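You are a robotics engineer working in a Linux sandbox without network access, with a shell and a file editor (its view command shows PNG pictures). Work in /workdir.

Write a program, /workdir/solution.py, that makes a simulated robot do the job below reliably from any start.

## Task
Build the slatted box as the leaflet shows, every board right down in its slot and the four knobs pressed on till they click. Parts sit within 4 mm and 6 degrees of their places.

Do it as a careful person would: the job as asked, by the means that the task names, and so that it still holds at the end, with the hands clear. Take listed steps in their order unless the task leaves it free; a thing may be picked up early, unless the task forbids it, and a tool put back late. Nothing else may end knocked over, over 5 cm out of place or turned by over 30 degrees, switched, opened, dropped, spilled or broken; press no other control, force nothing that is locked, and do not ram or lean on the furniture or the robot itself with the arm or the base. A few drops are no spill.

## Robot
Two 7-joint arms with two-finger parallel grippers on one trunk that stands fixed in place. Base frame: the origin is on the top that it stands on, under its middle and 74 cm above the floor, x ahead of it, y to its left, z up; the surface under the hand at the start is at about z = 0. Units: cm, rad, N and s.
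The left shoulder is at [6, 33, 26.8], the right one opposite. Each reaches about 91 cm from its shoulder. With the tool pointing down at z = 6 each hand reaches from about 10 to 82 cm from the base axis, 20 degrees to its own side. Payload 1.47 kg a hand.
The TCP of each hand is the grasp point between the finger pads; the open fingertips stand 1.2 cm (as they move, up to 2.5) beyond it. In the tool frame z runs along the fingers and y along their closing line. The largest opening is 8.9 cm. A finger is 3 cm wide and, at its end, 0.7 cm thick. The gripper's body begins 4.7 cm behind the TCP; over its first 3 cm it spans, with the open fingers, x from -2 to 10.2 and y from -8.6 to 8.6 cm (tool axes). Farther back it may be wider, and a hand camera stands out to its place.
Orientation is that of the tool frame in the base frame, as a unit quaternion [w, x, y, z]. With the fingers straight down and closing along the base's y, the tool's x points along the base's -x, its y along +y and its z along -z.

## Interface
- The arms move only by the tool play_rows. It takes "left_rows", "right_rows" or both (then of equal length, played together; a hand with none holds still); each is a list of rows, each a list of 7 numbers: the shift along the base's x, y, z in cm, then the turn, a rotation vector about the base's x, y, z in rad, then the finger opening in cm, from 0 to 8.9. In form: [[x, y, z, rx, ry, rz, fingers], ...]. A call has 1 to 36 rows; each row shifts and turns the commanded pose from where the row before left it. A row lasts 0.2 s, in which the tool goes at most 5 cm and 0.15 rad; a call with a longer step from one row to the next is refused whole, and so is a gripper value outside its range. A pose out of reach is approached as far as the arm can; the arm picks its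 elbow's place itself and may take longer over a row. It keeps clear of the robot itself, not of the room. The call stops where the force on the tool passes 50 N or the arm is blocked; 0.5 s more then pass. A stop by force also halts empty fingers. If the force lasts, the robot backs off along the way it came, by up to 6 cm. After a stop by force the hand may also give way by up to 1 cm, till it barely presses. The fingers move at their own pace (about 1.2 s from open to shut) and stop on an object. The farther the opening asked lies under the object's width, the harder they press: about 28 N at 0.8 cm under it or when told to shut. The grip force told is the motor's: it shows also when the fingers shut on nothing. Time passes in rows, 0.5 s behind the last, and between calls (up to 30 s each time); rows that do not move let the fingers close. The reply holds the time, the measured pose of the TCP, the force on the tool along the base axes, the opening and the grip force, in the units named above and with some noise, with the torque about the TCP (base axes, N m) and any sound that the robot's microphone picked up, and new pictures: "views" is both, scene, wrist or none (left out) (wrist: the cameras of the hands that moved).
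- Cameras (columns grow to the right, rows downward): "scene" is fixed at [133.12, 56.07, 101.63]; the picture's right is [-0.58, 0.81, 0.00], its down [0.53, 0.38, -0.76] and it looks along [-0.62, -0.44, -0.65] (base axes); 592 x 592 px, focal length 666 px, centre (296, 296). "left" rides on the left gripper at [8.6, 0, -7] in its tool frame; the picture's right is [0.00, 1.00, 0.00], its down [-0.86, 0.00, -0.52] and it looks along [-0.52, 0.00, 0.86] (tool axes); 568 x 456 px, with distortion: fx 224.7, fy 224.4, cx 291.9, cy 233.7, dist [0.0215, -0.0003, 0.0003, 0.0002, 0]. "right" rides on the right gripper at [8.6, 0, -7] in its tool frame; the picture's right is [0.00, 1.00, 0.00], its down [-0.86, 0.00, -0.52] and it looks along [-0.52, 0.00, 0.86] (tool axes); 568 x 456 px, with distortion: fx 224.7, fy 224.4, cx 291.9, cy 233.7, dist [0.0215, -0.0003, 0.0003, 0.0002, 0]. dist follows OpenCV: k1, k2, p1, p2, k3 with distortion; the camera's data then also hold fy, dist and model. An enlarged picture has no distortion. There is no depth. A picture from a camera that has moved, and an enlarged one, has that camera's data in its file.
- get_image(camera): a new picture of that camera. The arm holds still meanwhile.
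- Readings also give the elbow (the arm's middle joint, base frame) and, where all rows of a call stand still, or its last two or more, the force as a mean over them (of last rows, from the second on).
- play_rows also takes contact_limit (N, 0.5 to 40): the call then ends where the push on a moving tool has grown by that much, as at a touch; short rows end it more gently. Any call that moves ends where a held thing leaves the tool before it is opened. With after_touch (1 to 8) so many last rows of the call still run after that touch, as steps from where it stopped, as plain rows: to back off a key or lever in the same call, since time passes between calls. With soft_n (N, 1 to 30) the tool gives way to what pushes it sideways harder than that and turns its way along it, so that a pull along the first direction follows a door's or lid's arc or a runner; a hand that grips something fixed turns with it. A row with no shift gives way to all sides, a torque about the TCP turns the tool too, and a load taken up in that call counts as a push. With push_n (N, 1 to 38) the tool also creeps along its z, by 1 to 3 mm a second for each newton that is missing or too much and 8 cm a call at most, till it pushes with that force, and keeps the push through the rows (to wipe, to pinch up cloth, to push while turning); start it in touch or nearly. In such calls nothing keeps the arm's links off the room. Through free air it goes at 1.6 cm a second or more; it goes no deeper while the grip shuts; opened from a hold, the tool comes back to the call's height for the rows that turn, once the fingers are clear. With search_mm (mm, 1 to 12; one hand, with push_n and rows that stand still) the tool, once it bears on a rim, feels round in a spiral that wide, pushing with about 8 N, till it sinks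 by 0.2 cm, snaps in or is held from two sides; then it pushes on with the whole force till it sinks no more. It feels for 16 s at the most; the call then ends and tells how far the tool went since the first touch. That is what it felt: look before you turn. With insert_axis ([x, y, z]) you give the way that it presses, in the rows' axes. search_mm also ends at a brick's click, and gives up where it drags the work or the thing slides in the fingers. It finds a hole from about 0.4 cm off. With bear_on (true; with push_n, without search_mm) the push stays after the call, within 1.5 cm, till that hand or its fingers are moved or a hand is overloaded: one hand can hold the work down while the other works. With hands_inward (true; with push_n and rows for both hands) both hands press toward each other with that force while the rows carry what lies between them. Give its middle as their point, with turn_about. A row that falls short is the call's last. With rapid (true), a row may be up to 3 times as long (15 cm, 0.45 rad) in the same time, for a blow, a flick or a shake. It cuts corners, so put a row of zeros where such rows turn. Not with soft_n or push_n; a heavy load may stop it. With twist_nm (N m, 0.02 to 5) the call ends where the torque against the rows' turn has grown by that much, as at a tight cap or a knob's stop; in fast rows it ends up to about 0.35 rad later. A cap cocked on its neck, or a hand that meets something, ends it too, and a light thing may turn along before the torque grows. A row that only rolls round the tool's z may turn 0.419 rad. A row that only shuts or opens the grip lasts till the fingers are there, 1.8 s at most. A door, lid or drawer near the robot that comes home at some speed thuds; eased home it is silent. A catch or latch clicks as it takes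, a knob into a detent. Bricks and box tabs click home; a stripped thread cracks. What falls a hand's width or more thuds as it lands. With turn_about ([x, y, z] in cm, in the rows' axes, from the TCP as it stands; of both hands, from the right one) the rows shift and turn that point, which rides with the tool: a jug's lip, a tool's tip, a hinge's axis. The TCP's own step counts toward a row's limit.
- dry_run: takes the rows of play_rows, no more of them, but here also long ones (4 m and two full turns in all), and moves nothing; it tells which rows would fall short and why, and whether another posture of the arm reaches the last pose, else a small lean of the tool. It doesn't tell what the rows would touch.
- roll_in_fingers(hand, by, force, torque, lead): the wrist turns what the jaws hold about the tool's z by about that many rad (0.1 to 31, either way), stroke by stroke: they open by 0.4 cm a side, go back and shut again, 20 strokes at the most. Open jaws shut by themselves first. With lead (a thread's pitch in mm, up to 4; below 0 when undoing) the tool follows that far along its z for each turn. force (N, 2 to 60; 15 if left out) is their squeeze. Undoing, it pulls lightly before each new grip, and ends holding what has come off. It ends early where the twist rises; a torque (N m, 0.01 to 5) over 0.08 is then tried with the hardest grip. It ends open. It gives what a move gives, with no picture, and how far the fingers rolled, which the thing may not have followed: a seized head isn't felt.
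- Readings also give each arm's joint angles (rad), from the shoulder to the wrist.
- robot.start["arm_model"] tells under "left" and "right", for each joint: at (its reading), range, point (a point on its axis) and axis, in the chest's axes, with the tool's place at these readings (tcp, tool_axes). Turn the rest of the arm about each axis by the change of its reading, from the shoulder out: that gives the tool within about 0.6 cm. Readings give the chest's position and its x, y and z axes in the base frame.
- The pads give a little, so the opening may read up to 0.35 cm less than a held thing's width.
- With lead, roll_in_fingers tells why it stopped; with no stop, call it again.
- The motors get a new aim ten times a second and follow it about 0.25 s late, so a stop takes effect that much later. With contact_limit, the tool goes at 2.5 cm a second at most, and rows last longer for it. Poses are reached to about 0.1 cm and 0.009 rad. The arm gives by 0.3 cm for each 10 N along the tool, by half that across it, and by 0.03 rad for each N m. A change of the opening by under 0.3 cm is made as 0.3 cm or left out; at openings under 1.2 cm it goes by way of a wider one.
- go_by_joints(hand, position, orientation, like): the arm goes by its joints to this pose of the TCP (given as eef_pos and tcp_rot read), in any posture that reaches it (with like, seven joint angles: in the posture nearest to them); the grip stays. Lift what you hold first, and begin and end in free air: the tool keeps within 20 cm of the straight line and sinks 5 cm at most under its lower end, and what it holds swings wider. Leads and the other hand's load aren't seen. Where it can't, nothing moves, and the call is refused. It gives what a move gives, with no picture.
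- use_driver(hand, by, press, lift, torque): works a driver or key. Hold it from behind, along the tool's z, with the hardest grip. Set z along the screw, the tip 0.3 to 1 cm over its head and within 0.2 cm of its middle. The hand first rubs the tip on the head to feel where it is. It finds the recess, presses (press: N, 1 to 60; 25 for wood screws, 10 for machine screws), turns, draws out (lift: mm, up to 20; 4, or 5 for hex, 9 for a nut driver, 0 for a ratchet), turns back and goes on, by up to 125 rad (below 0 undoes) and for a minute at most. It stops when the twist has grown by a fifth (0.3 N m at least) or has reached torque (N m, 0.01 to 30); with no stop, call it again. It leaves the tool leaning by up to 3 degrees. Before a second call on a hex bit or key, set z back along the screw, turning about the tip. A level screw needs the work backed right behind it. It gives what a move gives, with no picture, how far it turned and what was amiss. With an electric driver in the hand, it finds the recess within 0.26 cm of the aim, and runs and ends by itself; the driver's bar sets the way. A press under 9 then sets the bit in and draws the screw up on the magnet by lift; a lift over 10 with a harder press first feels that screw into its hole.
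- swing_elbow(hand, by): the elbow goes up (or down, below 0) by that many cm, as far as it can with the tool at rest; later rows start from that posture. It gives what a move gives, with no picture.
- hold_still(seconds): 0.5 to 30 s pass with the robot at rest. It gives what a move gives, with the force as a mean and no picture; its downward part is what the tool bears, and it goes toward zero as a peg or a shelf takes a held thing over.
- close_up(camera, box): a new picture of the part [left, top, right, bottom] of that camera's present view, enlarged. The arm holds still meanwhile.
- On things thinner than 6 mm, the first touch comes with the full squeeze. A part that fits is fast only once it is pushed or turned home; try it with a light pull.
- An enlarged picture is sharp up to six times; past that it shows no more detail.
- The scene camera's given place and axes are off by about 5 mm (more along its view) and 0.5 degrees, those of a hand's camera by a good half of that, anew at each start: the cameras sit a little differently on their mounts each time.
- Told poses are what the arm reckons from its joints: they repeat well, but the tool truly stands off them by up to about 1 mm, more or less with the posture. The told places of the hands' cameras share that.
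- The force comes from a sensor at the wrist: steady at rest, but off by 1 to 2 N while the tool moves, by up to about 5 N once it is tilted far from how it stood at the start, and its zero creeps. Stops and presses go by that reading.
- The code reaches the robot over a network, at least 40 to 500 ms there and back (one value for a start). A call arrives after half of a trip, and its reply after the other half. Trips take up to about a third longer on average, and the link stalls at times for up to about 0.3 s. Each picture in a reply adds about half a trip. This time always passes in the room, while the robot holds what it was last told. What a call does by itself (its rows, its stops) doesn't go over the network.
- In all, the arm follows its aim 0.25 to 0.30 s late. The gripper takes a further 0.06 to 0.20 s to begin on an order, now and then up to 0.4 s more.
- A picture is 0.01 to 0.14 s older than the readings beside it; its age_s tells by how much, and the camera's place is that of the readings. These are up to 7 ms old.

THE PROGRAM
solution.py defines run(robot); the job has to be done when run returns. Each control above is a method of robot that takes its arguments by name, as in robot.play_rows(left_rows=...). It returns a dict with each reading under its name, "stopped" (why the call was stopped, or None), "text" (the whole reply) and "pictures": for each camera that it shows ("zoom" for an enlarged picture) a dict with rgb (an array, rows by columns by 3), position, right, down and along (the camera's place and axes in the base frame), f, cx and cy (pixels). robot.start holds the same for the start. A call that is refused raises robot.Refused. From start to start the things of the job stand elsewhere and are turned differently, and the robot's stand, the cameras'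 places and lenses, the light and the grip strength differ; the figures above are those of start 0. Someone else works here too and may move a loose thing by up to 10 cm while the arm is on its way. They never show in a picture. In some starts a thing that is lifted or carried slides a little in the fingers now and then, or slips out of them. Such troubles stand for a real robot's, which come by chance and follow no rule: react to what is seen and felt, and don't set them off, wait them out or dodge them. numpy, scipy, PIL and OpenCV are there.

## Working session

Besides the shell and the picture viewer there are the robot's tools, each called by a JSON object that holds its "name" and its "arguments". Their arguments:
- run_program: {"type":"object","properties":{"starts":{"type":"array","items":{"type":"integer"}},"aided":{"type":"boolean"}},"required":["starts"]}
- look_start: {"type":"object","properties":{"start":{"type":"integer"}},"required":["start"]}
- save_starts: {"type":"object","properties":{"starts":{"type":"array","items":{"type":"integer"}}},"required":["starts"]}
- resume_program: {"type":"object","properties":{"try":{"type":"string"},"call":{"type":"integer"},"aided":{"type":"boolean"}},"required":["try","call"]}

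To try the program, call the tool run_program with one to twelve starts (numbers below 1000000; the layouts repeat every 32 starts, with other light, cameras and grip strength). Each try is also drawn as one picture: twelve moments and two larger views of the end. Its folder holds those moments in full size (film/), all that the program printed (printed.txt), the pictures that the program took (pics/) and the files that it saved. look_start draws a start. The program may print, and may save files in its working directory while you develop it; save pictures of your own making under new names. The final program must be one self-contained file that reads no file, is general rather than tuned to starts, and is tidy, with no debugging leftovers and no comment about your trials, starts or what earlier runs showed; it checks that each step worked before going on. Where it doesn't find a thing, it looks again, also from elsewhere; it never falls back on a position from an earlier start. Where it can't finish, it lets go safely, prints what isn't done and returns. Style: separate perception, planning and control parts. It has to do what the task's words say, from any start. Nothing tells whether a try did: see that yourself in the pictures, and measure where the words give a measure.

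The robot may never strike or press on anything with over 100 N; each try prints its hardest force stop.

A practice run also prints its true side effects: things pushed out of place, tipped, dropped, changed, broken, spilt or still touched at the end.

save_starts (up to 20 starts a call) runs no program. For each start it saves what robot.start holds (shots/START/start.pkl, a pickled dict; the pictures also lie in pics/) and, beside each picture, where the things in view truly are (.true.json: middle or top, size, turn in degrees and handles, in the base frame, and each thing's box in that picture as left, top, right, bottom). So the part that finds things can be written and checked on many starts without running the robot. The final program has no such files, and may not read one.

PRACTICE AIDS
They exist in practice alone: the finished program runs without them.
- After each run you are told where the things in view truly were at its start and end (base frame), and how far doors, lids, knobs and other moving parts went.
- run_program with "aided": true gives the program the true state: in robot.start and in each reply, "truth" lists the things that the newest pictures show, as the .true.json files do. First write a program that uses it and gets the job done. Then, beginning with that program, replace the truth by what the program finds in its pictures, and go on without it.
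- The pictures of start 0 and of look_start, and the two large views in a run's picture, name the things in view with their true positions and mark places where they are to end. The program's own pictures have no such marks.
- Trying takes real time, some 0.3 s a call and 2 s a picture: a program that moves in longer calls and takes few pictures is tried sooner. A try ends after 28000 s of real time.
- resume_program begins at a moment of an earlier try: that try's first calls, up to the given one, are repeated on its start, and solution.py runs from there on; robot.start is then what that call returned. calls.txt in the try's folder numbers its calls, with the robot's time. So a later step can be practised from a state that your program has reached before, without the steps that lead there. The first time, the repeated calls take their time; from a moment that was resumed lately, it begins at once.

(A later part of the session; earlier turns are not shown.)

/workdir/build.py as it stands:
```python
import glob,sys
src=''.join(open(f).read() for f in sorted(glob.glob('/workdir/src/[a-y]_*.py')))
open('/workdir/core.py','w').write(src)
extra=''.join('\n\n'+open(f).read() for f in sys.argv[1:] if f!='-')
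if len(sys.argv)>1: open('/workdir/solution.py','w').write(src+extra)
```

```bash
cd /workdir; tail -c +29001 src/c_perception.py; cat src/d_planning.py
```

```text
# ======================================================================================================
# Planning: which hand takes which part to which seat, with what grasp and along what way
# ======================================================================================================

SIDES = ("left", "right")
SHOULDERS = {"left": np.array([6, 33, 26.8]), "right": np.array([6, -33, 26.8])}
UPPER_ARM, FOREARM = 29.8, 35.1
ELBOW_CRANK = 0.178           # rad by which the elbow lies ahead of the upper arm's axis
STRETCH_RANGE = (13.0, 63.0)  # of the wrist from the shoulder
TWIST_LIMIT = 146.0           # of the hand against the arm
CARRY_HEIGHT = 24.5           # of the TCP: what it carries is clear of the box and the holders
KNOB_CARRY_HEIGHT = 18.0
HIGH_WAY = 40.0               # a height of the TCP that is clear of everything
TILTS = {0: 0.0, 10: 0.6, 20: 1.6, 30: 3.5, 38: 7.0, -10: 1.5, -20: 3.0, -30: 5.0}    # and what they cost
STOPOVER_COST = 7.0
MEETING_POINT = (48, 0, 27)   # where one hand passes a part to the other
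LEG_ROWS = 16                 # a way of more rows is split, so that the elbow can be raised in between


# Where a part that lies flat is taken across its edges: the middle between the fingers, and the width there.
SLAT_RIMS = [((x, 0, 2.3), 4.0) for x in (-6, -3, 0, 3, 6)]
RIMS = {"post": [((0, 0, z), 2.6) for z in (2.9, 4.4)], "divider": [((x, 0, 5.2), 8.0) for x in (-4.9, 4.9)],
        "end board": [((x, 0, 2.8), 5.6) for x in (-0.7, 0.7)], "green slat": SLAT_RIMS, "cream slat": SLAT_RIMS,
        "knob": []}


def other_side(side):
    return SIDES[1 - SIDES.index(side)]


def bearing(side, position):
    return np.degrees(np.arctan2(*(np.asarray(position) - SHOULDERS[side])[[1, 0]]))


def twist(side, tool):
    return wrap(heading_of(tool) - bearing(side, tool[:3, 3]))


def wrist_of(side, tool):
    behind = tool[:3, 3] - 24.7 * tool[:3, 2]
    inward = SHOULDERS[side] - behind
    inward = inward - (inward @ tool[:3, 2]) * tool[:3, 2]
    return behind + 7.6 * inward / np.linalg.norm(inward)


def strain(side, tool):
    """How awkward a pose of the tool is for an arm; infinite out of its reach."""
    stretch = np.linalg.norm(wrist_of(side, tool) - SHOULDERS[side])
    turn = abs(twist(side, tool))
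    if not STRETCH_RANGE[0] <= stretch <= STRETCH_RANGE[1] or turn > TWIST_LIMIT or tool[2, 2] > -0.55:
        return np.inf
    near_limits = 20 * max(stretch + 1.3 - STRETCH_RANGE[1], 0) + 2 * max(turn + 7 - TWIST_LIMIT, 0)
    return (turn / 100) ** 2 + (max(stretch - 55, 0) / 5) ** 2 + near_limits


def top_elbow(side, tool):
    """Where the elbow is when it is as high as it can be."""
    shoulder, wrist = SHOULDERS[side], wrist_of(side, tool)
    stretch = np.linalg.norm(wrist - shoulder)
    along = (wrist - shoulder) / stretch
    up = np.array([0, 0, 1]) - along[2] * along
    out = (stretch ** 2 + UPPER_ARM ** 2 - FOREARM ** 2) / (2 * stretch)
    return shoulder + out * along + np.sqrt(max(UPPER_ARM ** 2 - out ** 2, 0)) * up / np.linalg.norm(up)


def arm_room(side, tool, points):
    """How much room points leave to an arm with its elbow up: enough from one on, none at zero.

    The shoulder's housing stands out to the arm's left; its rim is also taken as it stands when the elbow drifts.
    """
    shoulder, elbow, wrist = SHOULDERS[side], top_elbow(side, tool), wrist_of(side, tool)
    left = np.cross((0, 0, 1), wrist - shoulder)
    left /= np.linalg.norm(left)
    upper = Rotation.from_rotvec(-ELBOW_CRANK * left).apply(elbow - shoulder) / UPPER_ARM
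    links = [*np.linspace(shoulder + 3.5 * left, shoulder + UPPER_ARM * upper, 14), *np.linspace(elbow, wrist, 10)[:-2]]
    rim = 3.5 * np.cross(left, upper) + 5.8 * left + 2.8 * upper
    rims = [shoulder + apply(frame(yaw=drift), rim) for drift in (-15, 0, 15)]
    return min((cdist(points, links).min() - 5.0) / 2.5, (cdist(points, rims).min() - 2.6) / 1.2)


def gap_between(moving, obstacles):
    """The least gap between a thing and obstacles, as far as it is under 3 cm."""
    gap, skin = 3.0, moving.skin()
    for obstacle in obstacles:
        other = obstacle.skin()
        low, high = np.maximum(skin.min(0), other.min(0)) - gap, np.minimum(skin.max(0), other.max(0)) + gap
        for points, body in ((skin, obstacle), (other, moving)):
            near = ((points > low) & (points < high)).all(1)
            if near.any():
                gap = min(gap, body.distance(points[near]).min())
    return gap


def crowding(side, tool, opening, obstacles, load=None):
    """What it costs that the arm, the hand or its load come close to things; infinite where they touch."""
    bodies = [Thing("hand", tool, [*hand_shape(opening), CAMERA_HOUSING])]
    if bodies[0].corners()[:, 2].min() < 0:
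        return np.inf
    if load:
        bodies.append(Thing(load[0].kind, tool @ inverse(load[1].pose)))
    stands = [thing for thing in obstacles if thing.kind == "leaflet"]
    others = [thing for thing in obstacles if thing not in stands]
    room = min([arm_room(side, tool, stand.skin()) for stand in stands] + [1.0])
    for body in bodies:
        room = min(room, gap_between(body, stands) / 1.2, gap_between(body, others) / 0.25) if room > 0 else room
    return 30 * (1 - room) if room > 0 else np.inf


@dataclass(eq=False)
class Grasp:
    """A way to hold a part."""
    cost: float
    pose: np.ndarray          # of the tool, in the part's frame
    width: float              # of the part between the fingers
    by_rims: bool = False     # with the fingertips right down on what the part lies on

    @property
    def opening(self):
        return round(min(self.width + 1.6, 8.9), 1)


def grasps(kind):
    """The ways to hold a kind of part for putting it in its place."""
    for tilt, cost in TILTS.items():
        lowest = 2.5 * np.cos(np.radians(tilt)) + 1.6 * abs(np.sin(np.radians(tilt)))   # the fingers below the TCP
        if kind == "post":
            for heading in (0, 90, 180, 270):
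                yield Grasp(cost, tool_pose((0, 0, 9.4), heading, tilt), 2.6)
                yield Grasp(cost + 0.5, tool_pose((0, 0, 10.2), heading, tilt), 2.6)
        elif kind == "knob":
            yield Grasp(cost, tool_pose((0, 0, lowest + 0.2), 0, tilt), 2.9)
        elif kind in ("divider", "end board"):
            yield Grasp(cost, tool_pose((0, 0, 8.2), 0, tilt), THICKNESS)
        else:
            for offset, extra in ((3.2, 0.0), (4.2, 0.4), (5.2, 1.0), (6.2, 2.0), (-3.2, 4.0)):
                yield Grasp(cost + extra, tool_pose((offset, 0, lowest + 2.25), 0, tilt), THICKNESS)
                yield Grasp(cost + extra + 0.5, tool_pose((offset, 0, lowest + 2.6), 0, tilt), THICKNESS)


def slot_grasps(kind):
    """The ways to hold a kind of part for standing it in any slot."""
    for grasp, offset in itertools.product(grasps(kind), (0, -2, 2, -4, 4)):
        if offset == 0 or kind in ("divider", "end board"):
            yield replace(grasp, cost=grasp.cost + abs(offset) / 2, pose=shifted(grasp.pose, (offset, 0, 0)))


def rim_grasps(kind):
    """The ways to pick up a kind of part that lies flat."""
    for (middle, width), sense, tilt in itertools.product(RIMS[kind], (-90, 90), (0, 20, -20, 30)):
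        if kind == "post":
            depth, squares = width / 2, [tool_pose(middle, heading, tilt=sense) for heading in (0, 90, 180, 270)]
        else:
            depth, squares = THICKNESS / 2, [tool_pose(middle, 0, roll=sense)]
        lowest = fingertip_reach(width) * np.cos(np.radians(tilt)) + 1.62 * abs(np.sin(np.radians(tilt)))
        for square in squares:
            yield Grasp(2 * TILTS[tilt], square @ frame((0, 0, depth - lowest - 0.15), pitch=tilt), width, True)


def carry_height(kind):
    return KNOB_CARRY_HEIGHT if kind == "knob" else CARRY_HEIGHT


def hover_over(kind, tool):
    """Where the tool comes down from to this pose: the steepest way between the fingers, to a knob along itself."""
    way = tool[:3, 2] if kind == "knob" and tool[2, 3] < 5 else (0, 0, 1) - tool[2, 1] * tool[:3, 1]
    return shifted(tool, way / way[2] * (carry_height(kind) - tool[2, 3])) if abs(way[2]) > 0.3 else tool


def best_turn(side, kind, grasp, pose, turns, obstacles):
    """The best of the turns of a part at this pose for the hand to come down on it: (cost, turn)."""
    tools = {turn: pose @ frame(yaw=turn) @ grasp.pose for turn in turns}
    ways = {turn: (tool, hover_over(kind, tool)) for turn, tool in tools.items()}
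    best = (np.inf, 0)
    for effort, turn in sorted((max(strain(side, tool) for tool in way), turn) for turn, way in ways.items()):
        cost = effort
        for tool in np.linspace(*ways[turn], 5):
            if cost < best[0]:
                cost = max(cost, effort + crowding(side, tool, grasp.opening, obstacles))
        best = min(best, (cost, turn))
    return best


@dataclass
class Handover:
    """The other hand's taking over of a part."""
    cost: float
    grasp: Grasp
    pose: np.ndarray          # of the part


@dataclass
class Transfer:
    """A hand's taking of a part to a seat; the part is first turned as its symmetry allows."""
    cost: float
    side: str
    part: Thing
    seat: Seat
    grasp: Grasp
    pick_turn: float
    handover: Handover | None = None


def best_transfer(things, parts, seat):
    """The easiest way to bring one of the parts to the seat with one hand; None if there is none."""
    best = None
    for side, grasp in itertools.product(SIDES, sorted(grasps(seat.kind), key=lambda way: way.cost)):
        cost, limit = grasp.cost, best.cost if best else np.inf
        if cost < limit:
            others = [thing for thing in things if thing not in parts]
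            cost += best_turn(side, seat.kind, grasp, seat.pose, seat.turns, others)[0]
        for part in parts if cost < limit else ():
            others = [thing for thing in things if thing is not part]
            extra, turn = best_turn(side, part.kind, grasp, part.pose, SYMMETRY[part.kind], others)
            if cost + extra < limit:
                best, limit = Transfer(cost + extra, side, part, seat, grasp, turn), cost + extra
    return best


def bare_spots(things):
    """Places on the table with nothing near them, the roomiest first."""
    spots = np.array([(x, y, 0.0) for x in (36, 44, 52, 60) for y in range(-24, 25, 6)])
    rooms = cdist(spots[:, :2], np.vstack([thing.skin() for thing in things])[:, :2]).min(1)
    return [frame(spots[i]) for i in np.argsort(-rooms) if rooms[i] > 4.5]


def stopovers(things, kind, free_seats):
    """Where a part may be put down, to be taken on with another grasp or hand."""
    if kind == "knob":
        return [table_seat(spot) for spot in bare_spots(things)]
    return [replace(seat, turns=FITTING_TURNS[kind]) for seat in free_seats]


def occupants(seat, parts):
    return [part for part in parts if part.seat and np.linalg.norm(part.position - seat.pose[:3, 3]) < 1]


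def plan_for_seat(things, parts, seat, other_seats):
    """The first transfer on the way to filling the seat, and the cost of the whole way."""
    direct = best_transfer(things, parts, seat)
    best = (direct.cost if direct else np.inf, direct)
    if best[0] < STOPOVER_COST:
        return best
    for stop in stopovers(things, seat.kind, other_seats):
        waiting = Thing(seat.kind, stop.pose, seat=stop)
        second = best_transfer([*things, waiting], [waiting], seat)
        first = second and STOPOVER_COST + second.cost < best[0] and best_transfer(things, parts, stop)
        if first and STOPOVER_COST + first.cost + second.cost < best[0]:
            best = (STOPOVER_COST + first.cost + second.cost, first)
    return best


def next_transfer(things, parts, seats, free_seats):
    """What to do next to fill the seats with the parts: the hardest comes first, while others can be stopovers."""
    plans = [plan_for_seat(things, occupants(seat, parts) or parts, seat,
                           [other for other in free_seats if other is not seat])
             for seat in [seat for seat in seats if seat in free_seats] or seats]
    plans = [plan for plan in plans if plan[1]]
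    return max(plans, key=lambda plan: plan[0])[1] if plans else None


def best_handover(side, first, second):
    """The easiest pose for a hand to pass on a part: each hand comes down on it from its own side."""
    held = {side: first, other_side(side): second}
    left, right = (held[side].pose for side in SIDES)
    up, leftward = -unit(left[:3, 2] + right[:3, 2]), unit(right[:3, 2] - left[:3, 2])
    middle = np.eye(4)
    middle[:3] = np.column_stack([np.cross(leftward, up), leftward, up, (left + right)[:3, 3] / 2])
    poses = [frame(MEETING_POINT, yaw) @ inverse(middle) for yaw in range(-45, 46, 15)]
    return min((Handover(sum(strain(side, pose @ held[side].pose) for side in SIDES), second, pose) for pose in poses),
               key=lambda handover: handover.cost)


def hands_apart(first, second):
    """Whether two hands can hold a part at once, and the second can come up to it."""
    def hand(grasp, opening, back=0.0):
        return Thing("hand", grasp.pose @ frame((0, 0, -back)), [*hand_shape(opening), CAMERA_HOUSING])

    others = [hand(second, second.opening, back) for back in (0, 3, 6)]
    return gap_between(hand(first, first.opening), others) > 0.8


def rescue(things, part, seats):
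    """The easiest way to stand a fallen part in one of the seats, with one hand or both; None if there is none."""
    kind, others = part.kind, [thing for thing in things if thing is not part]
    upright = sorted(slot_grasps(kind), key=lambda grasp: grasp.cost)

    @lru_cache(None)
    def easiest_seat(side, grasp):
        return min(((best_turn(side, kind, grasp, seat.pose, seat.turns, others)[0], seat) for seat in seats),
                   key=lambda choice: choice[0], default=(np.inf, None))

    picks = [(*best_turn(side, kind, grasp, part.pose, SYMMETRY[kind], things if grasp.by_rims else others),
              side, grasp) for side in SIDES for grasp in [*upright, *rim_grasps(kind)]]
    best = None
    for effort, turn, side, first in sorted(picks, key=lambda pick: pick[0] + pick[3].cost):
        for second in upright if first.by_rims else [first]:
            cost, limit = effort + first.cost, best.cost if best else np.inf
            handover = None
            if first.by_rims and cost + STOPOVER_COST + second.cost < limit:
                handover = best_handover(side, first, second)
                cost += STOPOVER_COST + second.cost + handover.cost
            if cost < limit and (not first.by_rims or handover and hands_apart(first, second)):
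                extra, seat = easiest_seat(other_side(side) if handover else side, second)
                if cost + extra < limit:
                    best = Transfer(cost + extra, side, part, seat, first, turn, handover)
    return best


def sweep(side, start, goal, stride=3.5):
    """Poses from the start to the goal, eased at both ends; the hand turns the way its joint allows."""
    ends = np.array([[*tool[:3, 3], bearing(side, tool[:3, 3]) + twist(side, tool), tilt_of(tool), roll_of(tool)]
                     for tool in (start, goal)])
    change = ends[1] - ends[0]
    strides = max(np.linalg.norm(change[:3]) / stride, np.linalg.norm(change[3:]) / 7.5)
    speeds = np.array([min(k + 1, int(strides) + 3 - k, 2) for k in range(int(strides) + 3)], float)
    between = ends[0] + np.cumsum(speeds)[:-1, None] / speeds.sum() * change
    return [tool_pose(row[:3], *row[3:]) for row in between] + [goal]


def route(side, start, goal, opening, obstacles, load=None):
    """Stations between two poses at carrying height or above: straight, else round the leaflet's stand or over it."""
    def ahead(tool):
        return shifted(tool, (max(50 - tool[0, 3], 0), 0, 0))

    def cost_of(stations):
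        poses = [pose for leg in zip([start, *stations], stations) for pose in sweep(side, *leg)]
        return max(crowding(side, pose, opening, stands, load) for pose in poses[1:-1])

    stands = [thing for thing in obstacles if thing.kind == "leaflet"]
    best = (np.inf, [goal])
    for detour in ([], [ahead(goal)], [ahead(start)], [ahead(start), ahead(goal)],
                   [at_height(start, HIGH_WAY), at_height(goal, HIGH_WAY)]):
        if best[0] > 0:
            best = min(best, (cost_of([*detour, goal]), [*detour, goal]), key=lambda way: way[0])
    stations = []
    for leg in zip([start, *best[1]], best[1]):
        poses = sweep(side, *leg)
        stations += [poses[stretch[-1]] for stretch in np.array_split(range(len(poses)), 1 + len(poses) // LEG_ROWS)]
    return stations


def viewpoint(side, target, turn, height):
    """A pose of the tool in reach, turned so against the arm, from which its camera looks at the target."""
    tilt = 15.0
    heading = bearing(side, target) + turn
    offset = 6.5 - (height + 9 - target[2]) * np.tan(np.radians(31 - tilt))
    tool = shifted(tool_pose((*target[:2], height), heading, tilt), apply(frame(yaw=heading), (-offset, 0, 0)))
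    while np.linalg.norm(wrist_of(side, tool) - SHOULDERS[side]) > STRETCH_RANGE[1] - 3:
        tool = shifted(tool, apply(frame(yaw=bearing(side, tool[:3, 3])), (-1, 0, 0)))
    return tool


def own_side(side, x, y, z, heading=0.0, tilt=0.0):
    """A pose given for the left hand, mirrored for the right."""
    sign = 1 if side == "left" else -1
    return tool_pose((x, sign * y, z), sign * heading, tilt)


RESTS = {side: own_side(side, 36, 50, 32) for side in SIDES}
LOOKOUTS = [{side: own_side(side, *pose) for side in SIDES}
            for pose in ((54, 27, 36, 0, 5), (42, 44, 38, 0, 5), (62, 14, 33, 0, 15), (52, 30, 36, 90, 0))]
```

```bash
cd /workdir; cat src/e_control.py
```

```text
# ======================================================================================================
# Control
# ======================================================================================================

ROWS_PER_CALL = 36


class Astray(Exception):
    """A part has left the fingers, or isn't where it was put."""


class Eye:
    """A camera, fixed or on a hand."""

    def __init__(self, robot, name):
        self.robot, self.name = robot, name
        self.camera = Camera(np.eye(4))
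        self.lens = robot.start["pictures"][name]
        self.start_pose = View(self.camera, self.lens).told

    def look(self, pose, things, blockers):
        """A picture from this pose of the camera, enlarged as far as it still takes in the things."""
        size = np.array(self.lens["rgb"].shape[1::-1])
        low, high = np.zeros(2), size
        if things:
            local = apply(inverse(pose @ self.camera.mount), np.vstack([thing.skin() for thing in things]))
            local[:, 2] = np.maximum(local[:, 2], 1)
            slopes = np.vstack([(local[:, :2] + margin) / local[:, 2:] for margin in (-1.0, 1.0)])
            pixels = np.clip(self.lens["f"] * slopes + (self.lens["cx"], self.lens["cy"]), 0, size)
            half = size / 2 * max(np.max(np.ptp(pixels, axis=0) / size), 1 / 5)
            middle = np.clip((pixels.min(0) + pixels.max(0)) / 2, half, size - half)
            low, high = middle - half, middle + half
        reply = self.robot.close_up(camera=self.name, box=[int(round(value)) for value in (*low, *high)])
        return View(self.camera, reply["pictures"]["zoom"], blockers)


class Arm:
    """One arm with its hand and camera: the last readings, and the moves that it makes."""

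    def __init__(self, robot, side):
        self.robot, self.side = robot, side
        self.eye = Eye(robot, side)
        self.asked_opening = 8.9
        self.load = None          # the part in the fingers and how it is held
        self.clicks = 0           # how many have been heard
        self.take_in(robot.start)
        self.aim = self.tool      # the commanded pose, from which the next rows count
        self.eye_in_tool = inverse(self.tool) @ self.eye.start_pose

    def take_in(self, reply):
        w, x, y, z = reply[f"{self.side}_tcp_rot"]
        self.tool = frame(reply[f"{self.side}_eef_pos"])
        self.tool[:3, :3] = Rotation.from_quat([x, y, z, w]).as_matrix()
        self.opening = reply[f"{self.side}_opening"]
        self.elbow = np.array(reply[f"{self.side}_elbow"])
        self.wrist_roll = reply[f"{self.side}_joint angles"][-1]
        self.clicks += "snap" in str(reply.get("heard"))
        if self.load:
            part, grasp = self.load
            part.pose = self.tool @ inverse(grasp.pose)
            if "left the tool" in str(reply["stopped"]) or not self.holds(grasp):
                self.load, self.aim = None, self.tool
                raise Astray

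    def send(self, steps, **options):
        """Plays rows of shifts and turns; tells why they were stopped, if they were."""
        rows = np.round([[*step, self.asked_opening] for step in steps], 5).tolist()
        reply = self.robot.play_rows(**{f"{self.side}_rows": rows}, **options)
        self.take_in(reply)
        return reply["stopped"]

    def play(self, poses, **options):
        """Takes the tool through the poses; tells why it stopped, if it did."""
        for first in range(0, len(poses), ROWS_PER_CALL):
            batch = poses[first:first + ROWS_PER_CALL]
            stopped = self.send([step_between(*pair) for pair in zip([self.aim, *batch], batch)], **options)
            miss = step_between(batch[-1], self.tool)
            self.aim = self.tool if stopped or np.linalg.norm(miss) > 0.2 else stepped(batch[-1], 0.4 * miss)
            if stopped:
                return stopped
        return None

    def glide(self, *goals, stride=2.0):
        stations = [self.aim, *goals]
        return self.play([pose for leg in zip(stations, goals) for pose in sweep(self.side, *leg, stride)])

    def untwist(self):
        """Rolls the hand to the middle of its joint's range."""
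        turn = self.wrist_roll * (1 if self.side == "right" else -1)
        self.play([stepped(self.aim, (0, 0, 0, 0, 0, turn * share)) for share in np.linspace(0, 1, 13)[1:]])

    def raise_elbow(self):
        """The elbow drifts as the arm moves; up, it keeps the arm off the leaflet's stand."""
        if np.linalg.norm(self.elbow - top_elbow(self.side, self.tool)) > 4:
            self.take_in(self.robot.swing_elbow(hand=self.side, by=30))
            self.aim = self.tool

    def rise(self, height):
        self.glide(shifted(self.aim, (0, 0, height)))

    def rise_to(self, height):
        if self.aim[2, 3] < height - 0.2:
            self.glide(at_height(self.aim, height))

    def feel_along(self, shift, limit, stride=0.5):
        """Shifts the tool unless the push on it grows by the limit; True at such a touch."""
        count = int(np.linalg.norm(shift) / stride) + 1
        poses = [shifted(self.aim, np.multiply(shift, k / count)) for k in range(1, count + 1)]
        return bool(self.play(poses, contact_limit=limit))

    def settle(self, goal, points=((0, 0, 0),), tolerance=0.1):
        """Takes out what is left of the sideways error of these points of the tool frame, unless it is held up."""
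        for _ in range(3):
            misses = apply(goal, points) - apply(self.tool, points)
            if np.linalg.norm(misses[:, :2], axis=1).max() <= tolerance or np.abs(misses[:, 2]).max() > 0.5:
                break
            self.play([goal])

    def press(self, forces):
        """Presses down with these forces in turn till it clicks, and eases off: the tool's pose at the last force.

        The arm gives sideways under the load, which is steered against.
        """
        start, clicks = self.tool, self.clicks
        for force in forces:
            drift = (self.tool - start)[:2, 3]
            self.send([(*(-drift / 4), 0, 0, 0, 0)] * 6, push_n=force, insert_axis=[0, 0, -1])
            if self.clicks > clicks:
                break
        pressed = self.tool
        self.send([(0, 0, 1, 0, 0, 0)] * (2 + force // 10))
        self.aim = self.tool
        return pressed

    def grip(self, opening):
        self.asked_opening = opening
        self.play([self.aim])

    def release(self):
        grasp, self.load = self.load[1], None
        self.grip(grasp.opening)

    def holds(self, grasp):
        return abs(self.opening - grasp.width) < 0.3

    def look(self, things=(), blockers=()):
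        hand = Thing("hand", self.tool, hand_shape(round(self.opening, 1)))
        return self.eye.look(self.tool @ self.eye_in_tool, things, [hand, *blockers])

    def body(self):
        """The hand and the links, as they may hide things from another camera."""
        joints = [SHOULDERS[self.side], self.elbow, wrist_of(self.side, self.tool)]
        ball = 6.5 * np.vstack([np.eye(3), -np.eye(3)])
        links = [Solid(np.vstack([first + ball, second + ball]), "hand") for first, second in zip(joints, joints[1:])]
        return [Thing("hand", self.tool, [*hand_shape(round(self.opening, 1)), CAMERA_HOUSING]),
                Thing("links", frame(), links)]
```

```bash
cd /workdir; cat src/f_job.py
```

```text
# ======================================================================================================
# The job
# ======================================================================================================

CLICK_FORCES = (12, 20, 26, 32, 38)
SEATING_FORCES = (8, 14)
# Where a part is tried, off the aim, while it catches on the rim of its seat.
NUDGES = ((0, 0), (0.1, 0.1), (-0.1, -0.1), (0.1, -0.1), (-0.1, 0.1), (0.25, 0), (-0.25, 0), (0, 0.25), (0, -0.25))
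TOLERANCE = 0.3               # by which a part may be off its place and still count as seated


class Stuck(Exception):
    """The job can't go on."""


class Builder:
    def __init__(self, robot):
        self.arms = {side: Arm(robot, side) for side in SIDES}
        self.scene_eye = Eye(robot, "scene")
        self.scene = Scene()
        self.floor = None
        self.seats = []           # the places in the box
        self.slots = []           # the places in the holders

    # ---- moving

    def travel(self, arm, goal, alone=True):
        """Takes a hand to a pose at carrying height or above; with `alone` the other makes room first."""
        for other in self.arms.values():
            if alone and other is not arm:
                self.travel(other, RESTS[other.side], alone=False)
        if np.abs(arm.tool - goal)[:3].max() > 0.2:
            for station in route(arm.side, arm.aim, goal, round(arm.opening, 1), self.scene.things, arm.load):
                stopped = arm.glide(station, stride=3.5)
                arm.raise_elbow()
                if stopped and arm.glide(at_height(arm.aim, HIGH_WAY), at_height(station, HIGH_WAY), station):
                    raise Stuck(f"the {arm.side} arm is blocked")

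    # ---- looking round

    def look_from_afar(self, things=()):
        bodies = [body for arm in self.arms.values() for body in arm.body()]
        return self.scene_eye.look(self.scene_eye.start_pose, things, bodies)

    def look_twice(self, arm, part, support):
        """Views of a part from the hand and from afar, both set right by the support; None if that has moved."""
        things = [part, support] if support else [part]
        near = arm.look(things)
        if support and not self.scene.track([near], support):
            return None
        far = self.look_from_afar(things)
        known = [thing for thing in self.scene.group(support) if thing is not part] if support else []
        return [near, far] if not known or self.scene.align(far, known) else [near]

    def look_round(self, spot, radius):
        """Views of what is round a spot, from two sides and from afar."""
        arm, views = self.arms["left" if spot[1] > 0 else "right"], []
        area = [Thing("area", frame((*spot[:2], 0)), [turned([(radius, 0), (radius, 10)], "plain", sides=8)])]
        for turn in (-60, 60):
            self.travel(arm, viewpoint(arm.side, (*spot[:2], 3), turn, 25))
            views.append(arm.look(area))
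        return [*views, self.look_from_afar(area)]

    def overviews(self):
        """Pairs of pictures of the table, from one lookout after the other."""
        for lookout in LOOKOUTS:
            views = []
            for side, arm in self.arms.items():
                self.travel(arm, lookout[side], alone=False)
                views.append(arm.look())
            yield views

    def survey(self):
        """Finds the floor board, the holders with their parts, the leaflet and the knobs."""
        scene, missing = self.scene, ["floor", *HOLDERS, "leaflet"]
        for views in self.overviews():
            for kind in missing:
                scene.discover(views, kind)
            missing = [kind for kind in missing if not scene.of_kind(kind)]
            if not missing:
                scene.discover_knobs(views)
                return views
        raise Stuck("not found: " + ", ".join(missing))

    def calibrate(self, arm):
        """Learns how a hand's camera sits on its mount, from views of the floor board from three sides."""
        for _ in range(3):
            views = []
            for turn in (-85, 0, 85):
                self.travel(arm, viewpoint(arm.side, self.floor.position, turn, 21))
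                views.append(arm.look([self.floor]))
            if self.scene.calibrate(views, self.floor):
                return
            self.search(self.floor)
        raise Stuck("the floor board can't be made out clearly")

    def calibrate_scene_camera(self):
        view = self.look_from_afar()
        if self.scene.align(view, [thing for thing in self.scene.things if thing.kind != "leaflet"], reach=3.0):
            self.scene_eye.camera = view.camera

    def search(self, thing):
        """Looks all over the table for a thing, and its group, that isn't where it was."""
        if thing.kind == "knob" and not thing.support:
            return self.search_knobs()
        if not any(self.scene.relocate(views, thing) for views in self.overviews()):
            raise Stuck(f"lost sight of the {(thing.support or thing).kind}")

    def search_knobs(self):
        scene = self.scene
        scene.things = [thing for thing in scene.things if thing.kind != "knob" or thing.support]
        for views in self.overviews():
            scene.discover_knobs(views)
            if len(scene.of_kind("knob")) >= len(CORNERS):
                break

    def recover(self, part, seats):
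        """Finds a part that has gone astray: in one of these seats, or wherever it has got to."""
        scene, part.seat = self.scene, None
        for arm in self.arms.values():
            arm.rise_to(CARRY_HEIGHT)
        views = self.look_round(part.middle, 22)
        if any(scene.find_seated(views, part, seat) for seat in seats):
            return
        for views in itertools.chain([views], ([*views, self.look_from_afar()] for views in self.overviews())):
            if scene.find_fallen(views, part, 0.4):
                radius = np.linalg.norm(part.corners() - part.middle, axis=1).max() + 3
                if scene.find_fallen(self.look_round(part.middle, radius), part, 0.55):
                    return
        raise Stuck(f"a {part.kind} has fallen and can't be found")

    # ---- taking and putting

    def sight(self, arm, transfer):
        """Looks at a part from where it is to be taken; False if the plan has to be made anew."""
        part, scene = transfer.part, self.scene
        planned = part.pose = part.pose @ frame(yaw=transfer.pick_turn)
        arm.asked_opening = transfer.grasp.opening
        self.travel(arm, hover_over(part.kind, part.pose @ transfer.grasp.pose))
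        view = arm.look(scene.group(part))
        if not part.seat:
            if not scene.refit([view, self.look_from_afar([part])], part):
                raise Astray
            return is_near(part.pose, planned, 1.0, 5)
        if not scene.track([view], part):
            self.search(part)
            return False
        if part.support:
            fit([view], [part], scene.things, IN_SLOT, reach=0.7)
        else:
            part.pose = frame((*part.position[:2], 0), yaw_of(planned))
            part.seat = table_seat(part.pose)
        scene.read_grooves(view)
        if part.solids is PLAIN_POST:
            self.travel(arm, viewpoint(arm.side, part.position, 0, 22))
            scene.read_grooves(arm.look([part]))
            return False
        return is_near(part.pose, planned, 1.5, 8)

    def seize(self, arm, part, grasp, way_back):
        """Comes up to a part from that far back and grips it; if the fingers don't get it, goes back there."""
        goal = part.pose @ grasp.pose
        near = shifted(goal, 5.5 * unit(way_back))
        arm.glide(shifted(goal, way_back), near)
        arm.settle(near, tolerance=0.15)
        if not arm.feel_along((goal - near)[:3, 3], 6):
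            arm.settle(goal)
            if grasp.by_rims and arm.feel_along((0, 0, -0.9), 3, stride=0.15):
                arm.rise(0.35)
            arm.grip(0)
            if arm.holds(grasp):
                arm.load, part.seat = (part, grasp), None
                return True
            arm.grip(grasp.opening)
        arm.glide(shifted(goal, way_back))
        return False

    def take(self, arm, part, grasp):
        """Comes down on a part, grips it and lifts it."""
        goal = part.pose @ grasp.pose
        way_up = (hover_over(part.kind, goal) - goal)[:3, 3]
        if not self.seize(arm, part, grasp, way_up):
            raise Astray
        arm.glide(shifted(arm.aim, way_up), stride=1.5)

    def hand_over(self, giver, handover):
        """Passes the part in one hand to the other."""
        (part, grasp), taker = giver.load, self.arms[other_side(giver.side)]
        self.travel(giver, handover.pose @ grasp.pose)
        taker.asked_opening = handover.grasp.opening
        for _ in range(3):
            self.travel(taker, part.pose @ handover.grasp.pose @ frame((0, 0, -10)), alone=False)
            giver.grip(0)
            self.scene.refit([taker.look([part], giver.body()), giver.look([part], taker.body()),
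                              self.look_from_afar([part])], part)
            giver.load = (part, replace(grasp, pose=inverse(part.pose) @ giver.tool))
            if self.seize(taker, part, handover.grasp, -9 * taker.aim[:3, 2]):
                giver.release()
                giver.glide(giver.aim @ frame((0, 0, -8)))
                return taker
        raise Stuck(f"a {part.kind} can't be passed to the other hand")

    def take_aim(self, arm, seat, turn):
        """Looks at the part in the hand and at its seat: the tool's pose with the part seated.

        None if the seat isn't where it was.
        """
        part, grasp = arm.load
        views = self.look_twice(arm, part, seat.support)
        if views is None:
            return None
        self.scene.follow_in_hand(views, part, arm.tool)
        arm.load = (part, replace(grasp, pose=inverse(part.pose) @ arm.tool))
        return seat.pose @ frame(yaw=turn) @ arm.load[1].pose

    def lower(self, arm, seat, goal, limit):
        """Lowers the tool till the push grows by the limit, slowly near the rim and the bottom: by how much it is short."""
        heights = [arm.aim[2, 3] - goal[2, 3]]
        while heights[-1] > -1.4:
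            heights.append(heights[-1] - (0.5 if 1.0 < heights[-1] < seat.depth - 0.8 else 0.2))
        arm.play([shifted(arm.aim, (0, 0, height - heights[0])) for height in heights[1:]], contact_limit=limit)
        return arm.tool[2, 3] - goal[2, 3]

    def insert(self, arm, seat, goal):
        """Lowers the part in the hand into its seat; True if it is felt to stand at the bottom."""
        corners = apply(goal @ inverse(arm.tool), arm.load[0].corners())
        foot = apply(inverse(goal), corners[corners[:, 2] < corners[:, 2].min() + 0.5])
        for nudge in NUDGES:
            above = shifted(goal, seat.pose[:3, :3] @ (*nudge, seat.depth + 0.7))
            arm.glide(above, stride=1.5)
            arm.settle(above, foot)
            short = self.lower(arm, seat, goal, 7)
            if not seat.support:
                return True
            if not -0.4 < short - seat.depth < 0.4:
                break
        return abs(self.lower(arm, seat, goal, 11) if short > 0.4 else short) < 0.4

    def put(self, arm, seat, grasp):
        """Brings the part in the hand to a seat and lets it go there; False if it doesn't get in."""
        part, others = arm.load[0], self.scene.apart_from([arm.load[0]])
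        for _ in range(1 if part.kind == "knob" else 2):
            cost, turn = best_turn(arm.side, part.kind, grasp, seat.pose, seat.turns, others)
            if cost == np.inf:
                return False
            self.travel(arm, hover_over(part.kind, seat.pose @ frame(yaw=turn) @ grasp.pose))
            goal = self.take_aim(arm, seat, turn)
            if goal is None:
                self.search(seat.support)
                continue
            if (not is_near(arm.load[1].pose, grasp.pose, 0.6, 4)
                    and best_turn(arm.side, part.kind, arm.load[1], seat.pose, [turn], others)[0] == np.inf):
                if seat.support is self.floor:
                    return False
                goal = seat.pose @ frame(yaw=turn) @ grasp.pose      # the slot levels a part that has swung
                arm.glide(at_height(goal, arm.aim[2, 3]))
            elif seat.support and arm.aim[2, 3] > goal[2, 3] + seat.depth + 4:
                arm.glide(shifted(goal, (0, 0, seat.depth + 2.5)))
                goal = self.take_aim(arm, seat, turn)
            if goal is not None and self.insert(arm, seat, goal):
                arm.release()
                part.pose, part.seat = seat.pose @ frame(yaw=turn), seat
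                arm.rise_to(max(carry_height(part.kind), arm.aim[2, 3] + 4))
                return True
            arm.rise_to(carry_height(part.kind))
        return False

    def press_down(self, arm, part, grasp, forces):
        """Presses with the shut fingertips on a part's top where it was held: by how much that is then too high."""
        back, top = arm.aim, apply(part.pose, (grasp.pose[0, 3], 0, part.height))
        tip = (-np.clip(tilt_of(back) / 12, -1.3, 1.3), 0, fingertip_reach(0))
        on_top = shifted(back, top - apply(back, tip))
        above = at_height(on_top, max(back[2, 3], on_top[2, 3] + 1.5))
        arm.grip(0)
        arm.glide(above)
        arm.settle(above)
        touched = arm.feel_along((0, 0, (on_top - above)[2, 3] - 1.3), 5, stride=0.25)
        lowest = apply(arm.press(forces) if touched else arm.tool, tip)
        arm.asked_opening = grasp.opening
        arm.glide(above)
        return lowest[2] - top[2] if touched else np.inf

    def confirm(self, arm, part, grasp):
        """Makes sure that a part that has been let go in the box is right down in its place; False if it isn't."""
        self.travel(arm, hover_over(part.kind, part.pose @ grasp.pose))
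        if part.kind == "knob":
            clicks = arm.clicks
            for _ in range(2):
                height = self.press_down(arm, part, grasp, CLICK_FORCES)
                if arm.clicks > clicks:
                    return True
            return height < TOLERANCE
        views = self.look_twice(arm, part, part.support)
        return (views and self.scene.misfit(views, part) < TOLERANCE
                or self.press_down(arm, part, grasp, SEATING_FORCES) < TOLERANCE)

    def carry_out(self, transfer):
        arm, part, grasp, seats = self.arms[transfer.side], transfer.part, transfer.grasp, [transfer.seat]
        try:
            if not self.sight(arm, transfer):
                return
            seats += [part.seat] if part.seat else []
            seats += stopovers(self.scene.things, part.kind, self.vacant(self.slots, part.kind))
            self.take(arm, part, grasp)
            if transfer.handover:
                arm, grasp = self.hand_over(arm, transfer.handover), transfer.handover.grasp
            if not any(self.put(arm, seat, grasp) for seat in seats):
                raise Stuck(f"a {part.kind} goes neither into its place nor back")
        except Astray:
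            self.recover(part, seats)
        if part.seat in self.seats and not self.confirm(arm, part, grasp):
            self.recover(part, [])

    # ---- the steps

    def vacant(self, seats, kind):
        """Those of the seats for this kind of part in which nothing stands."""
        return [seat for seat in seats if seat.kind == kind and not occupants(seat, self.scene.of_kind(kind))]

    def unfilled(self, kind):
        """The seats in the box that haven't got their part of this kind for good."""
        return [seat for seat in self.seats
                if seat.kind == kind and all(thing.seat is not seat for thing in self.scene.things)]

    def plan(self, kind):
        things, free_seats = self.scene.things, self.vacant(self.slots + self.seats, kind)
        parts = [part for part in self.scene.of_kind(kind) if part.seat not in self.seats]
        for part in parts:
            if not part.seat:
                return rescue(things, part, stopovers(things, kind, free_seats))
        return next_transfer(things, parts, self.unfilled(kind), free_seats)

    def do_step(self, kind):
        for _ in range(6 * len(self.unfilled(kind)) + 6):
            if kind == "knob" and all(knob.seat in self.seats for knob in self.scene.of_kind(kind)):
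                self.search_knobs()
            transfer = self.plan(kind)
            if not transfer:
                raise Stuck(f"there is no way to bring a {kind} to its place")
            self.carry_out(transfer)
            if not self.unfilled(kind):
                return
        raise Stuck(f"too many attempts at a {kind}")

    def prepare(self):
        """Finds the kit and learns how the three cameras sit."""
        for arm in self.arms.values():
            arm.untwist()
        views = self.survey()
        self.floor = self.scene.of_kind("floor")[0]
        self.slots = [thing.seat for thing in self.scene.things if thing.support]
        self.seats = [Seat(kind, place, self.floor, depth, SYMMETRY[kind])
                      for kind, depth, places in STEPS for place in places]
        for arm in reversed(self.arms.values()):
            self.calibrate(arm)
        for thing in self.scene.things:
            if thing is not self.floor and not thing.support:
                self.scene.track(views, thing)
        self.calibrate_scene_camera()

    def inspect(self):
        """The parts at the top of the finished box that don't show in their places."""
        views = self.look_round(self.floor.position, 16)[:2]
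        self.scene.track(views, self.floor)
        return [part for part in self.scene.group(self.floor)[1:]
                if part.kind not in ("post", "green slat") and self.scene.misfit(views, part) > 0.7]

    def build(self):
        self.prepare()
        for kind, _, _ in STEPS:
            self.do_step(kind)
        for part in self.inspect():
            print(f"Not sure that the {part.kind} at {part.position[:2].round()} is right in its place.")

    def withdraw(self):
        """Lays down what is still in a hand, and takes both hands away."""
        for arm in self.arms.values():
            with suppress(Astray):
                arm.rise_to(CARRY_HEIGHT)
                if arm.load:
                    spots = bare_spots(self.scene.apart_from([arm.load[0]]))
                    for spot in spots[:1]:
                        self.travel(arm, tool_pose((*spot[:2, 3], CARRY_HEIGHT), 0))
                    arm.feel_along((0, 0, -CARRY_HEIGHT), 4)
                    arm.release()
            arm.rise_to(CARRY_HEIGHT)
        for arm in self.arms.values():
            self.travel(arm, RESTS[arm.side], alone=False)


def run(robot):
    builder = Builder(robot)
    try:
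        builder.build()
    except (Stuck, robot.Refused) as reason:
        print(f"Can't go on: {reason}.")
        for kind, _, places in STEPS:
            left = len(builder.unfilled(kind)) if builder.seats else len(places)
            if left:
                print(f"Not done: {kind}, {left} of {len(places)}.")
    with suppress(Stuck, robot.Refused):
        builder.withdraw()
```

```bash
cd /workdir; ls runs | tail -15; cat seg.sh ev.sh; ls runs/019* | head -30
```

```text
018_start53
018_start54
018_start55
018_start56
018_start57
018_start58
018_start59
018_start60
018_start61
019_start1
019_start13
019_start22
019_start27
019_start5
019_start9
#!/bin/bash
# seg.sh RUN a b [width]
awk -v a="^ #$2 " -v b="^ #$3 " '$0~a{p=1} $0~b{p=0} p' /workdir/runs/$1/log.txt | grep -v -E "close_up|^EVENT.*t=" | sed -e 's/stopped in row//; s/(right hand)//; s/(left hand)//; s/ el\[[^]]*\]//; s/ T\[[^]]*\]//; s/, /,/g; s/(own axes)//; s/ t=[0-9.]*//; s/contact_limit/cl/; s/moved/mv/' | cut -c1-${4:-190}
#!/bin/bash
# compact events of a batch: ev.sh 016
for d in /workdir/runs/$1_*; do echo "== $(basename $d): $(grep -v '^calls' $d/printed.txt | tail -2 | tr '\n' ' ' | cut -c1-150) snaps $(grep -c 'heard: snap' $d/log.txt)"; grep -E "^EVENT|^TILTED|Error" $d/log.txt | sed -e "s/^EVENT //; s/'', //g; s/, ''//g; s/; the commanded pose.*//; s/stopped in row [0-9]* //; s/'//g" | cut -c1-${2:-110} | head -${3:-14} | tr '\n' ';'; echo; done
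runs/019_start1:
calls.pkl
calls.txt
film
film.png
hunt042.pkl
hunt049.pkl
hunt074.pkl
hunt081.pkl
hunt135.pkl
hunt143.pkl
hunt180.pkl
hunt189.pkl
hunt215.pkl
hunt226.pkl
hunt249.pkl
hunt259.pkl
hunt311.pkl
hunt318.pkl
hunt369.pkl
hunt380.pkl
log.txt
pics
printed.txt
solution.py

runs/019_start13:
calls.pkl
calls.txt
film
```

```bash
cd /workdir; ./seg.sh 019_start1 49 75 200; echo ......; ./seg.sh 019_start1 189 216 200
```

```text
   ranked [(0.99,[59.4,-1.6,1.9],[0.9,0.3,-0.3]),(0.99,[59.4,-1.6,1.9],[0.9,0.3,-0.3]),(0.99,[59.4,-1.6,1.9],[-0.9,-0.3,0.3]),(0.99,[59.4,-1.6,1.9],[0.9,0.3,-0.3])]
EVENT #49 find_fallen green slat -> True [59.4,-1.6,1.8] lean 106  ERR [0.12,0.04,0.01] yaw -0.2 tilt 73/106.2 4s
EVENT rescue left green slat rims True tilt 25 roll -16 grasp [-6.0,-2.7,2.3] -> ([3.2,0.0,4.8],0) [60.0,-27.0,1.0] cost 18.0 1s
 #50 r 11x[-12.38,-26.84,3.68] g5.0  -> [47.05,-26.01,28.71] F[0.1,0.2,0.0] op 4.96/0 
 #51 r 10x[-11.06,-24.01,3.29] g5.0  -> [35.98,-50.04,32.03] F[-0.1,0.4,-0.1] op 4.96/0 
 #52 l 10x[14.04,-22.11,-3.73] g5.6  -> [50.13,27.82,28.29] F[0.1,0.5,0.0] op 5.60/0 
 #53 l 10x[14.02,-22.09,-3.75] g5.6  -> [64.2,5.83,24.51] F[0.3,1.2,-0.4] op 5.60/0 
   fit green slat(1) mv [0.13,0.14,-0.17] rot [-0.62,0.42,0.59] met 80/90=0.89 at [57.11,-2.37,2.29] -75.8 ERR [0.03,0.12,-0.16] yaw -0.8 tilt 73/106.8 [[50.0,45.0],[40.0,35.0]]
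 #56 l 13x[-4.05,-1.37,-14.28] g5.6  -> [60.07,4.45,10.09] F[-0.1,1.1,-0.1] op 5.60/0 
 #57 l 12x[-1.53,-0.44,-5.26] g5.6 {'cl': 6} -> [58.53,3.95,4.89] F[-0.5,0.6,0.0] op 5.60/0 
 #58 l 7x[0.0,0.0,-0.9] g5.6 {'cl': 3} -> [58.59,3.98,4.0] F[-0.2,0.8,0.2] op 5.60/0 
 #59 l 1x[0.0,0.0,0.0] g0.0  -> [58.61,3.98,4.02] F[-0.4,0.9,0.1] op 4.00/28 
 #60 l 16x[5.69,1.62,19.54] g0.0  -> [60.51,4.58,10.79] F[0.2,0.7,-0.2] op 1.52/2  6 : the held thing left the tool; the commanded pose is now the measured one
 #61 l 9x[0.0,0.0,13.71] g0.0  -> [60.52,4.59,24.46] F[-0.2,1.0,-0.1] op 0.00/21 
 #62 l 10x[-13.02,24.13,3.99] g0.0  -> [47.39,28.72,28.37] F[0.3,0.4,-0.4] op 0.00/21 
 #63 l 9x[-11.45,21.29,3.57] g0.0  -> [35.95,50.0,32.08] F[0.5,0.6,0.1] op 0.00/21 
 #64 l 1x[0.0,0.0,0.0] g0.0 {'hand': 'left','by': 30} -> [35.99,50.03,32.08] F[0.3,0.3,-0.1] op 0.00/21 left hand out of reach,approached as far as the arm can: row 1
 #65 r 10x[13.64,23.82,-3.51] g5.0  -> [49.69,-26.07,28.52] F[0.2,-0.1,0.1] op 4.96/0 
 #66 r 10x[13.61,23.77,-3.51] g5.0  -> [63.26,-2.39,25.0] F[0.0,0.2,0.3] op 4.96/0 
 #67 r 1x[0.0,0.0,0.0] g0.0 {'hand': 'right','by': 30} -> [63.25,-2.39,24.98] F[-0.2,0.0,0.0] op 4.96/0 right hand out of reach,approached as far as the arm can: row 1
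 #69 r 10x[-1.03,1.8,0.01] g5.0  -> [62.28,-0.58,24.99] F[0.2,0.0,0.0] op 4.96/0 
 #70 r 1x[0.0,0.0,0.0] g0.0 {'hand': 'right','by': 30} -> [62.28,-0.61,24.99] F[0.1,0.0,0.0] op 4.96/0 right hand out of reach,approached as far as the arm can: row 1
 #71 r 11x[-1.08,1.82,0.01] g5.0  -> [61.17,1.23,24.94] F[-0.1,0.1,0.2] op 4.96/0 
 #72 r 1x[0.0,0.0,0.0] g0.0 {'hand': 'right','by': 30} -> [61.18,1.22,24.96] F[0.1,0.0,0.2] op 4.96/0 right hand out of reach,approached as far as the arm can: row 1
   ranked [(0.98,[62.7,-0.3,0.4],[-1.0,-0.2,0.0]),(0.98,[62.8,-0.3,0.4],[-1.0,-0.2,0.0]),(0.98,[62.8,-0.3,0.4],[1.0,0.2,-0.0]),(0.98,[62.7,-0.3,0.5],[1.0,0.2,0.0])]
EVENT #74 find_fallen green slat -> True [62.7,-0.3,0.4] lean 89  ERR [-0.08,0.02,0.05] yaw 0.1 tilt 90/88.6 4s
......
   ranked [(0.99,[63.5,0.3,1.5],[0.9,0.4,-0.0]),(0.99,[63.5,0.3,1.4],[0.9,0.4,0.0]),(0.99,[63.5,0.3,1.4],[0.9,0.4,0.0]),(0.99,[63.5,0.3,1.4],[0.9,0.4,-0.0])]
EVENT #189 find_fallen post -> True [63.5,0.3,1.3] lean 90  ERR [0.03,-0.21,-0.04] yaw -71.0 tilt 90/90.2 3s
EVENT rescue right post rims True tilt -0 roll 1 grasp [1.3,-0.0,2.9] -> ([0.0,0.0,10.2],0) [59.0,41.0,1.0] cost 8.8 1s
 #190 l 11x[-15.18,25.38,3.69] g5.0  -> [49.51,27.32,28.63] F[0.1,0.7,0.1] op 4.99/0 
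 #191 l 10x[-13.55,22.7,3.33] g5.0  -> [35.98,49.96,32.02] F[0.0,0.6,0.0] op 4.99/0 
 #192 l 1x[0.0,0.0,0.0] g0.0 {'hand': 'left','by': 30} -> [36.01,49.95,32.02] F[-0.1,0.7,0.1] op 4.99/0 left hand out of reach,approached as far as the arm can: row 1
 #193 r 10x[12.48,24.47,-3.76] g4.2  -> [48.51,-25.44,28.23] F[0.0,-0.1,-0.1] op 4.19/0 
 #194 r 10x[12.47,24.44,-3.75] g4.2  -> [61.0,-1.04,24.43] F[0.0,-0.1,-0.1] op 4.19/0 
   fit post(1) mv [0.09,0.03,0.08] rot [0.17,0.25,-0.35] met 53/54=0.98 at [58.3,-2.01,1.44] -72.4 ERR [0.14,-0.2,0.04] yaw 79.6 tilt 90/90.0 [[28.0,28.0],[27.0,25.0]]
 #197 r 14x[-0.02,0.18,-16.33] g4.2  -> [61.02,-0.93,8.09] F[0.2,0.0,-0.1] op 4.19/0 
 #198 r 12x[-0.01,0.02,-5.5] g4.2 {'cl': 6} -> [61.06,-0.91,2.6] F[0.1,-0.1,-0.1] op 4.19/0 
 #199 r 1x[-0.06,0.04,0.03] g4.2  -> [60.96,-0.85,2.62] F[0.2,-0.2,-0.1] op 4.19/0 
 #200 r 7x[0.0,0.0,-0.9] g4.2 {'cl': 3} -> [60.97,-0.84,2.49] F[-0.3,-0.2,0.6] op 4.19/1  4 : TOUCH
 #201 r 3x[0.0,0.0,0.35] g4.2  -> [60.97,-0.85,2.79] F[0.2,0.0,-0.2] op 4.19/0 
 #202 r 1x[0.0,0.0,0.0] g0.0  -> [60.94,-0.87,2.82] F[0.1,-0.2,-0.3] op 2.59/28 
 #203 r 17x[0.03,-0.06,21.86] g0.0  -> [60.9,-0.86,17.96] F[0.1,-0.1,-0.1] op 0.00/16  12 : the held thing left the tool; the commanded pose is now the measured one
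 #204 r 6x[0.0,0.0,6.54] g0.0  -> [60.92,-0.85,24.52] F[-0.1,-0.1,-0.5] op 0.00/20 
 #205 r 10x[-12.45,-24.57,3.75] g0.0  -> [48.51,-25.48,28.28] F[0.1,0.1,-0.3] op 0.00/20 
 #206 r 10x[-12.48,-24.55,3.74] g0.0  -> [35.88,-49.99,32.07] F[0.2,-0.2,-0.2] op 0.00/20 
 #207 r 1x[0.0,0.0,0.0] g0.0 {'hand': 'right','by': 30} -> [35.93,-49.95,32.06] F[0.2,-0.2,-0.3] op 0.00/20 right hand out of reach,approached as far as the arm can: row 1
 #208 l 11x[14.07,-27.19,-3.7] g5.0  -> [50.2,22.74,28.33] F[0.1,0.8,0.1] op 4.99/0 
 #209 l 10x[12.55,-24.32,-3.32] g5.0  -> [62.64,-1.53,24.97] F[-0.1,1.1,0.4] op 4.99/0 
 #211 l 10x[1.02,1.76,0.01] g5.0  -> [63.6,0.3,25.03] F[0.2,0.8,0.2] op 4.99/0 
 #212 l 10x[1.05,1.73,-0.01] g5.0  -> [64.71,2.04,25.02] F[0.5,0.6,-0.1] op 4.99/0 
 #213 l 1x[0.0,0.0,0.0] g0.0 {'hand': 'left','by': 30} -> [64.68,1.97,24.98] F[0.5,0.5,0.2] op 4.99/0 left hand out of reach,approached as far as the arm can: row 1
   ranked [(0.96,[55.5,-2.7,3.2],[0.9,0.4,0.0]),(0.96,[55.5,-2.7,3.2],[0.9,0.4,0.0]),(0.96,[55.5,-2.7,3.2],[0.9,0.4,0.0]),(0.98,[55.8,-2.6,3.2],[-0.9,-0.4,-0.0])]
EVENT #215 find_fallen post -> True [55.5,-2.7,3.2] lean 90  ERR [-0.18,-0.12,0.01] yaw -27.1 tilt 90/89.9 3s
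```

```bash
cd /workdir; cp -r src src_v19; python build.py hook.py; python -c "import ast;ast.parse(open('solution.py').read())"
```

```text
(no output)
```

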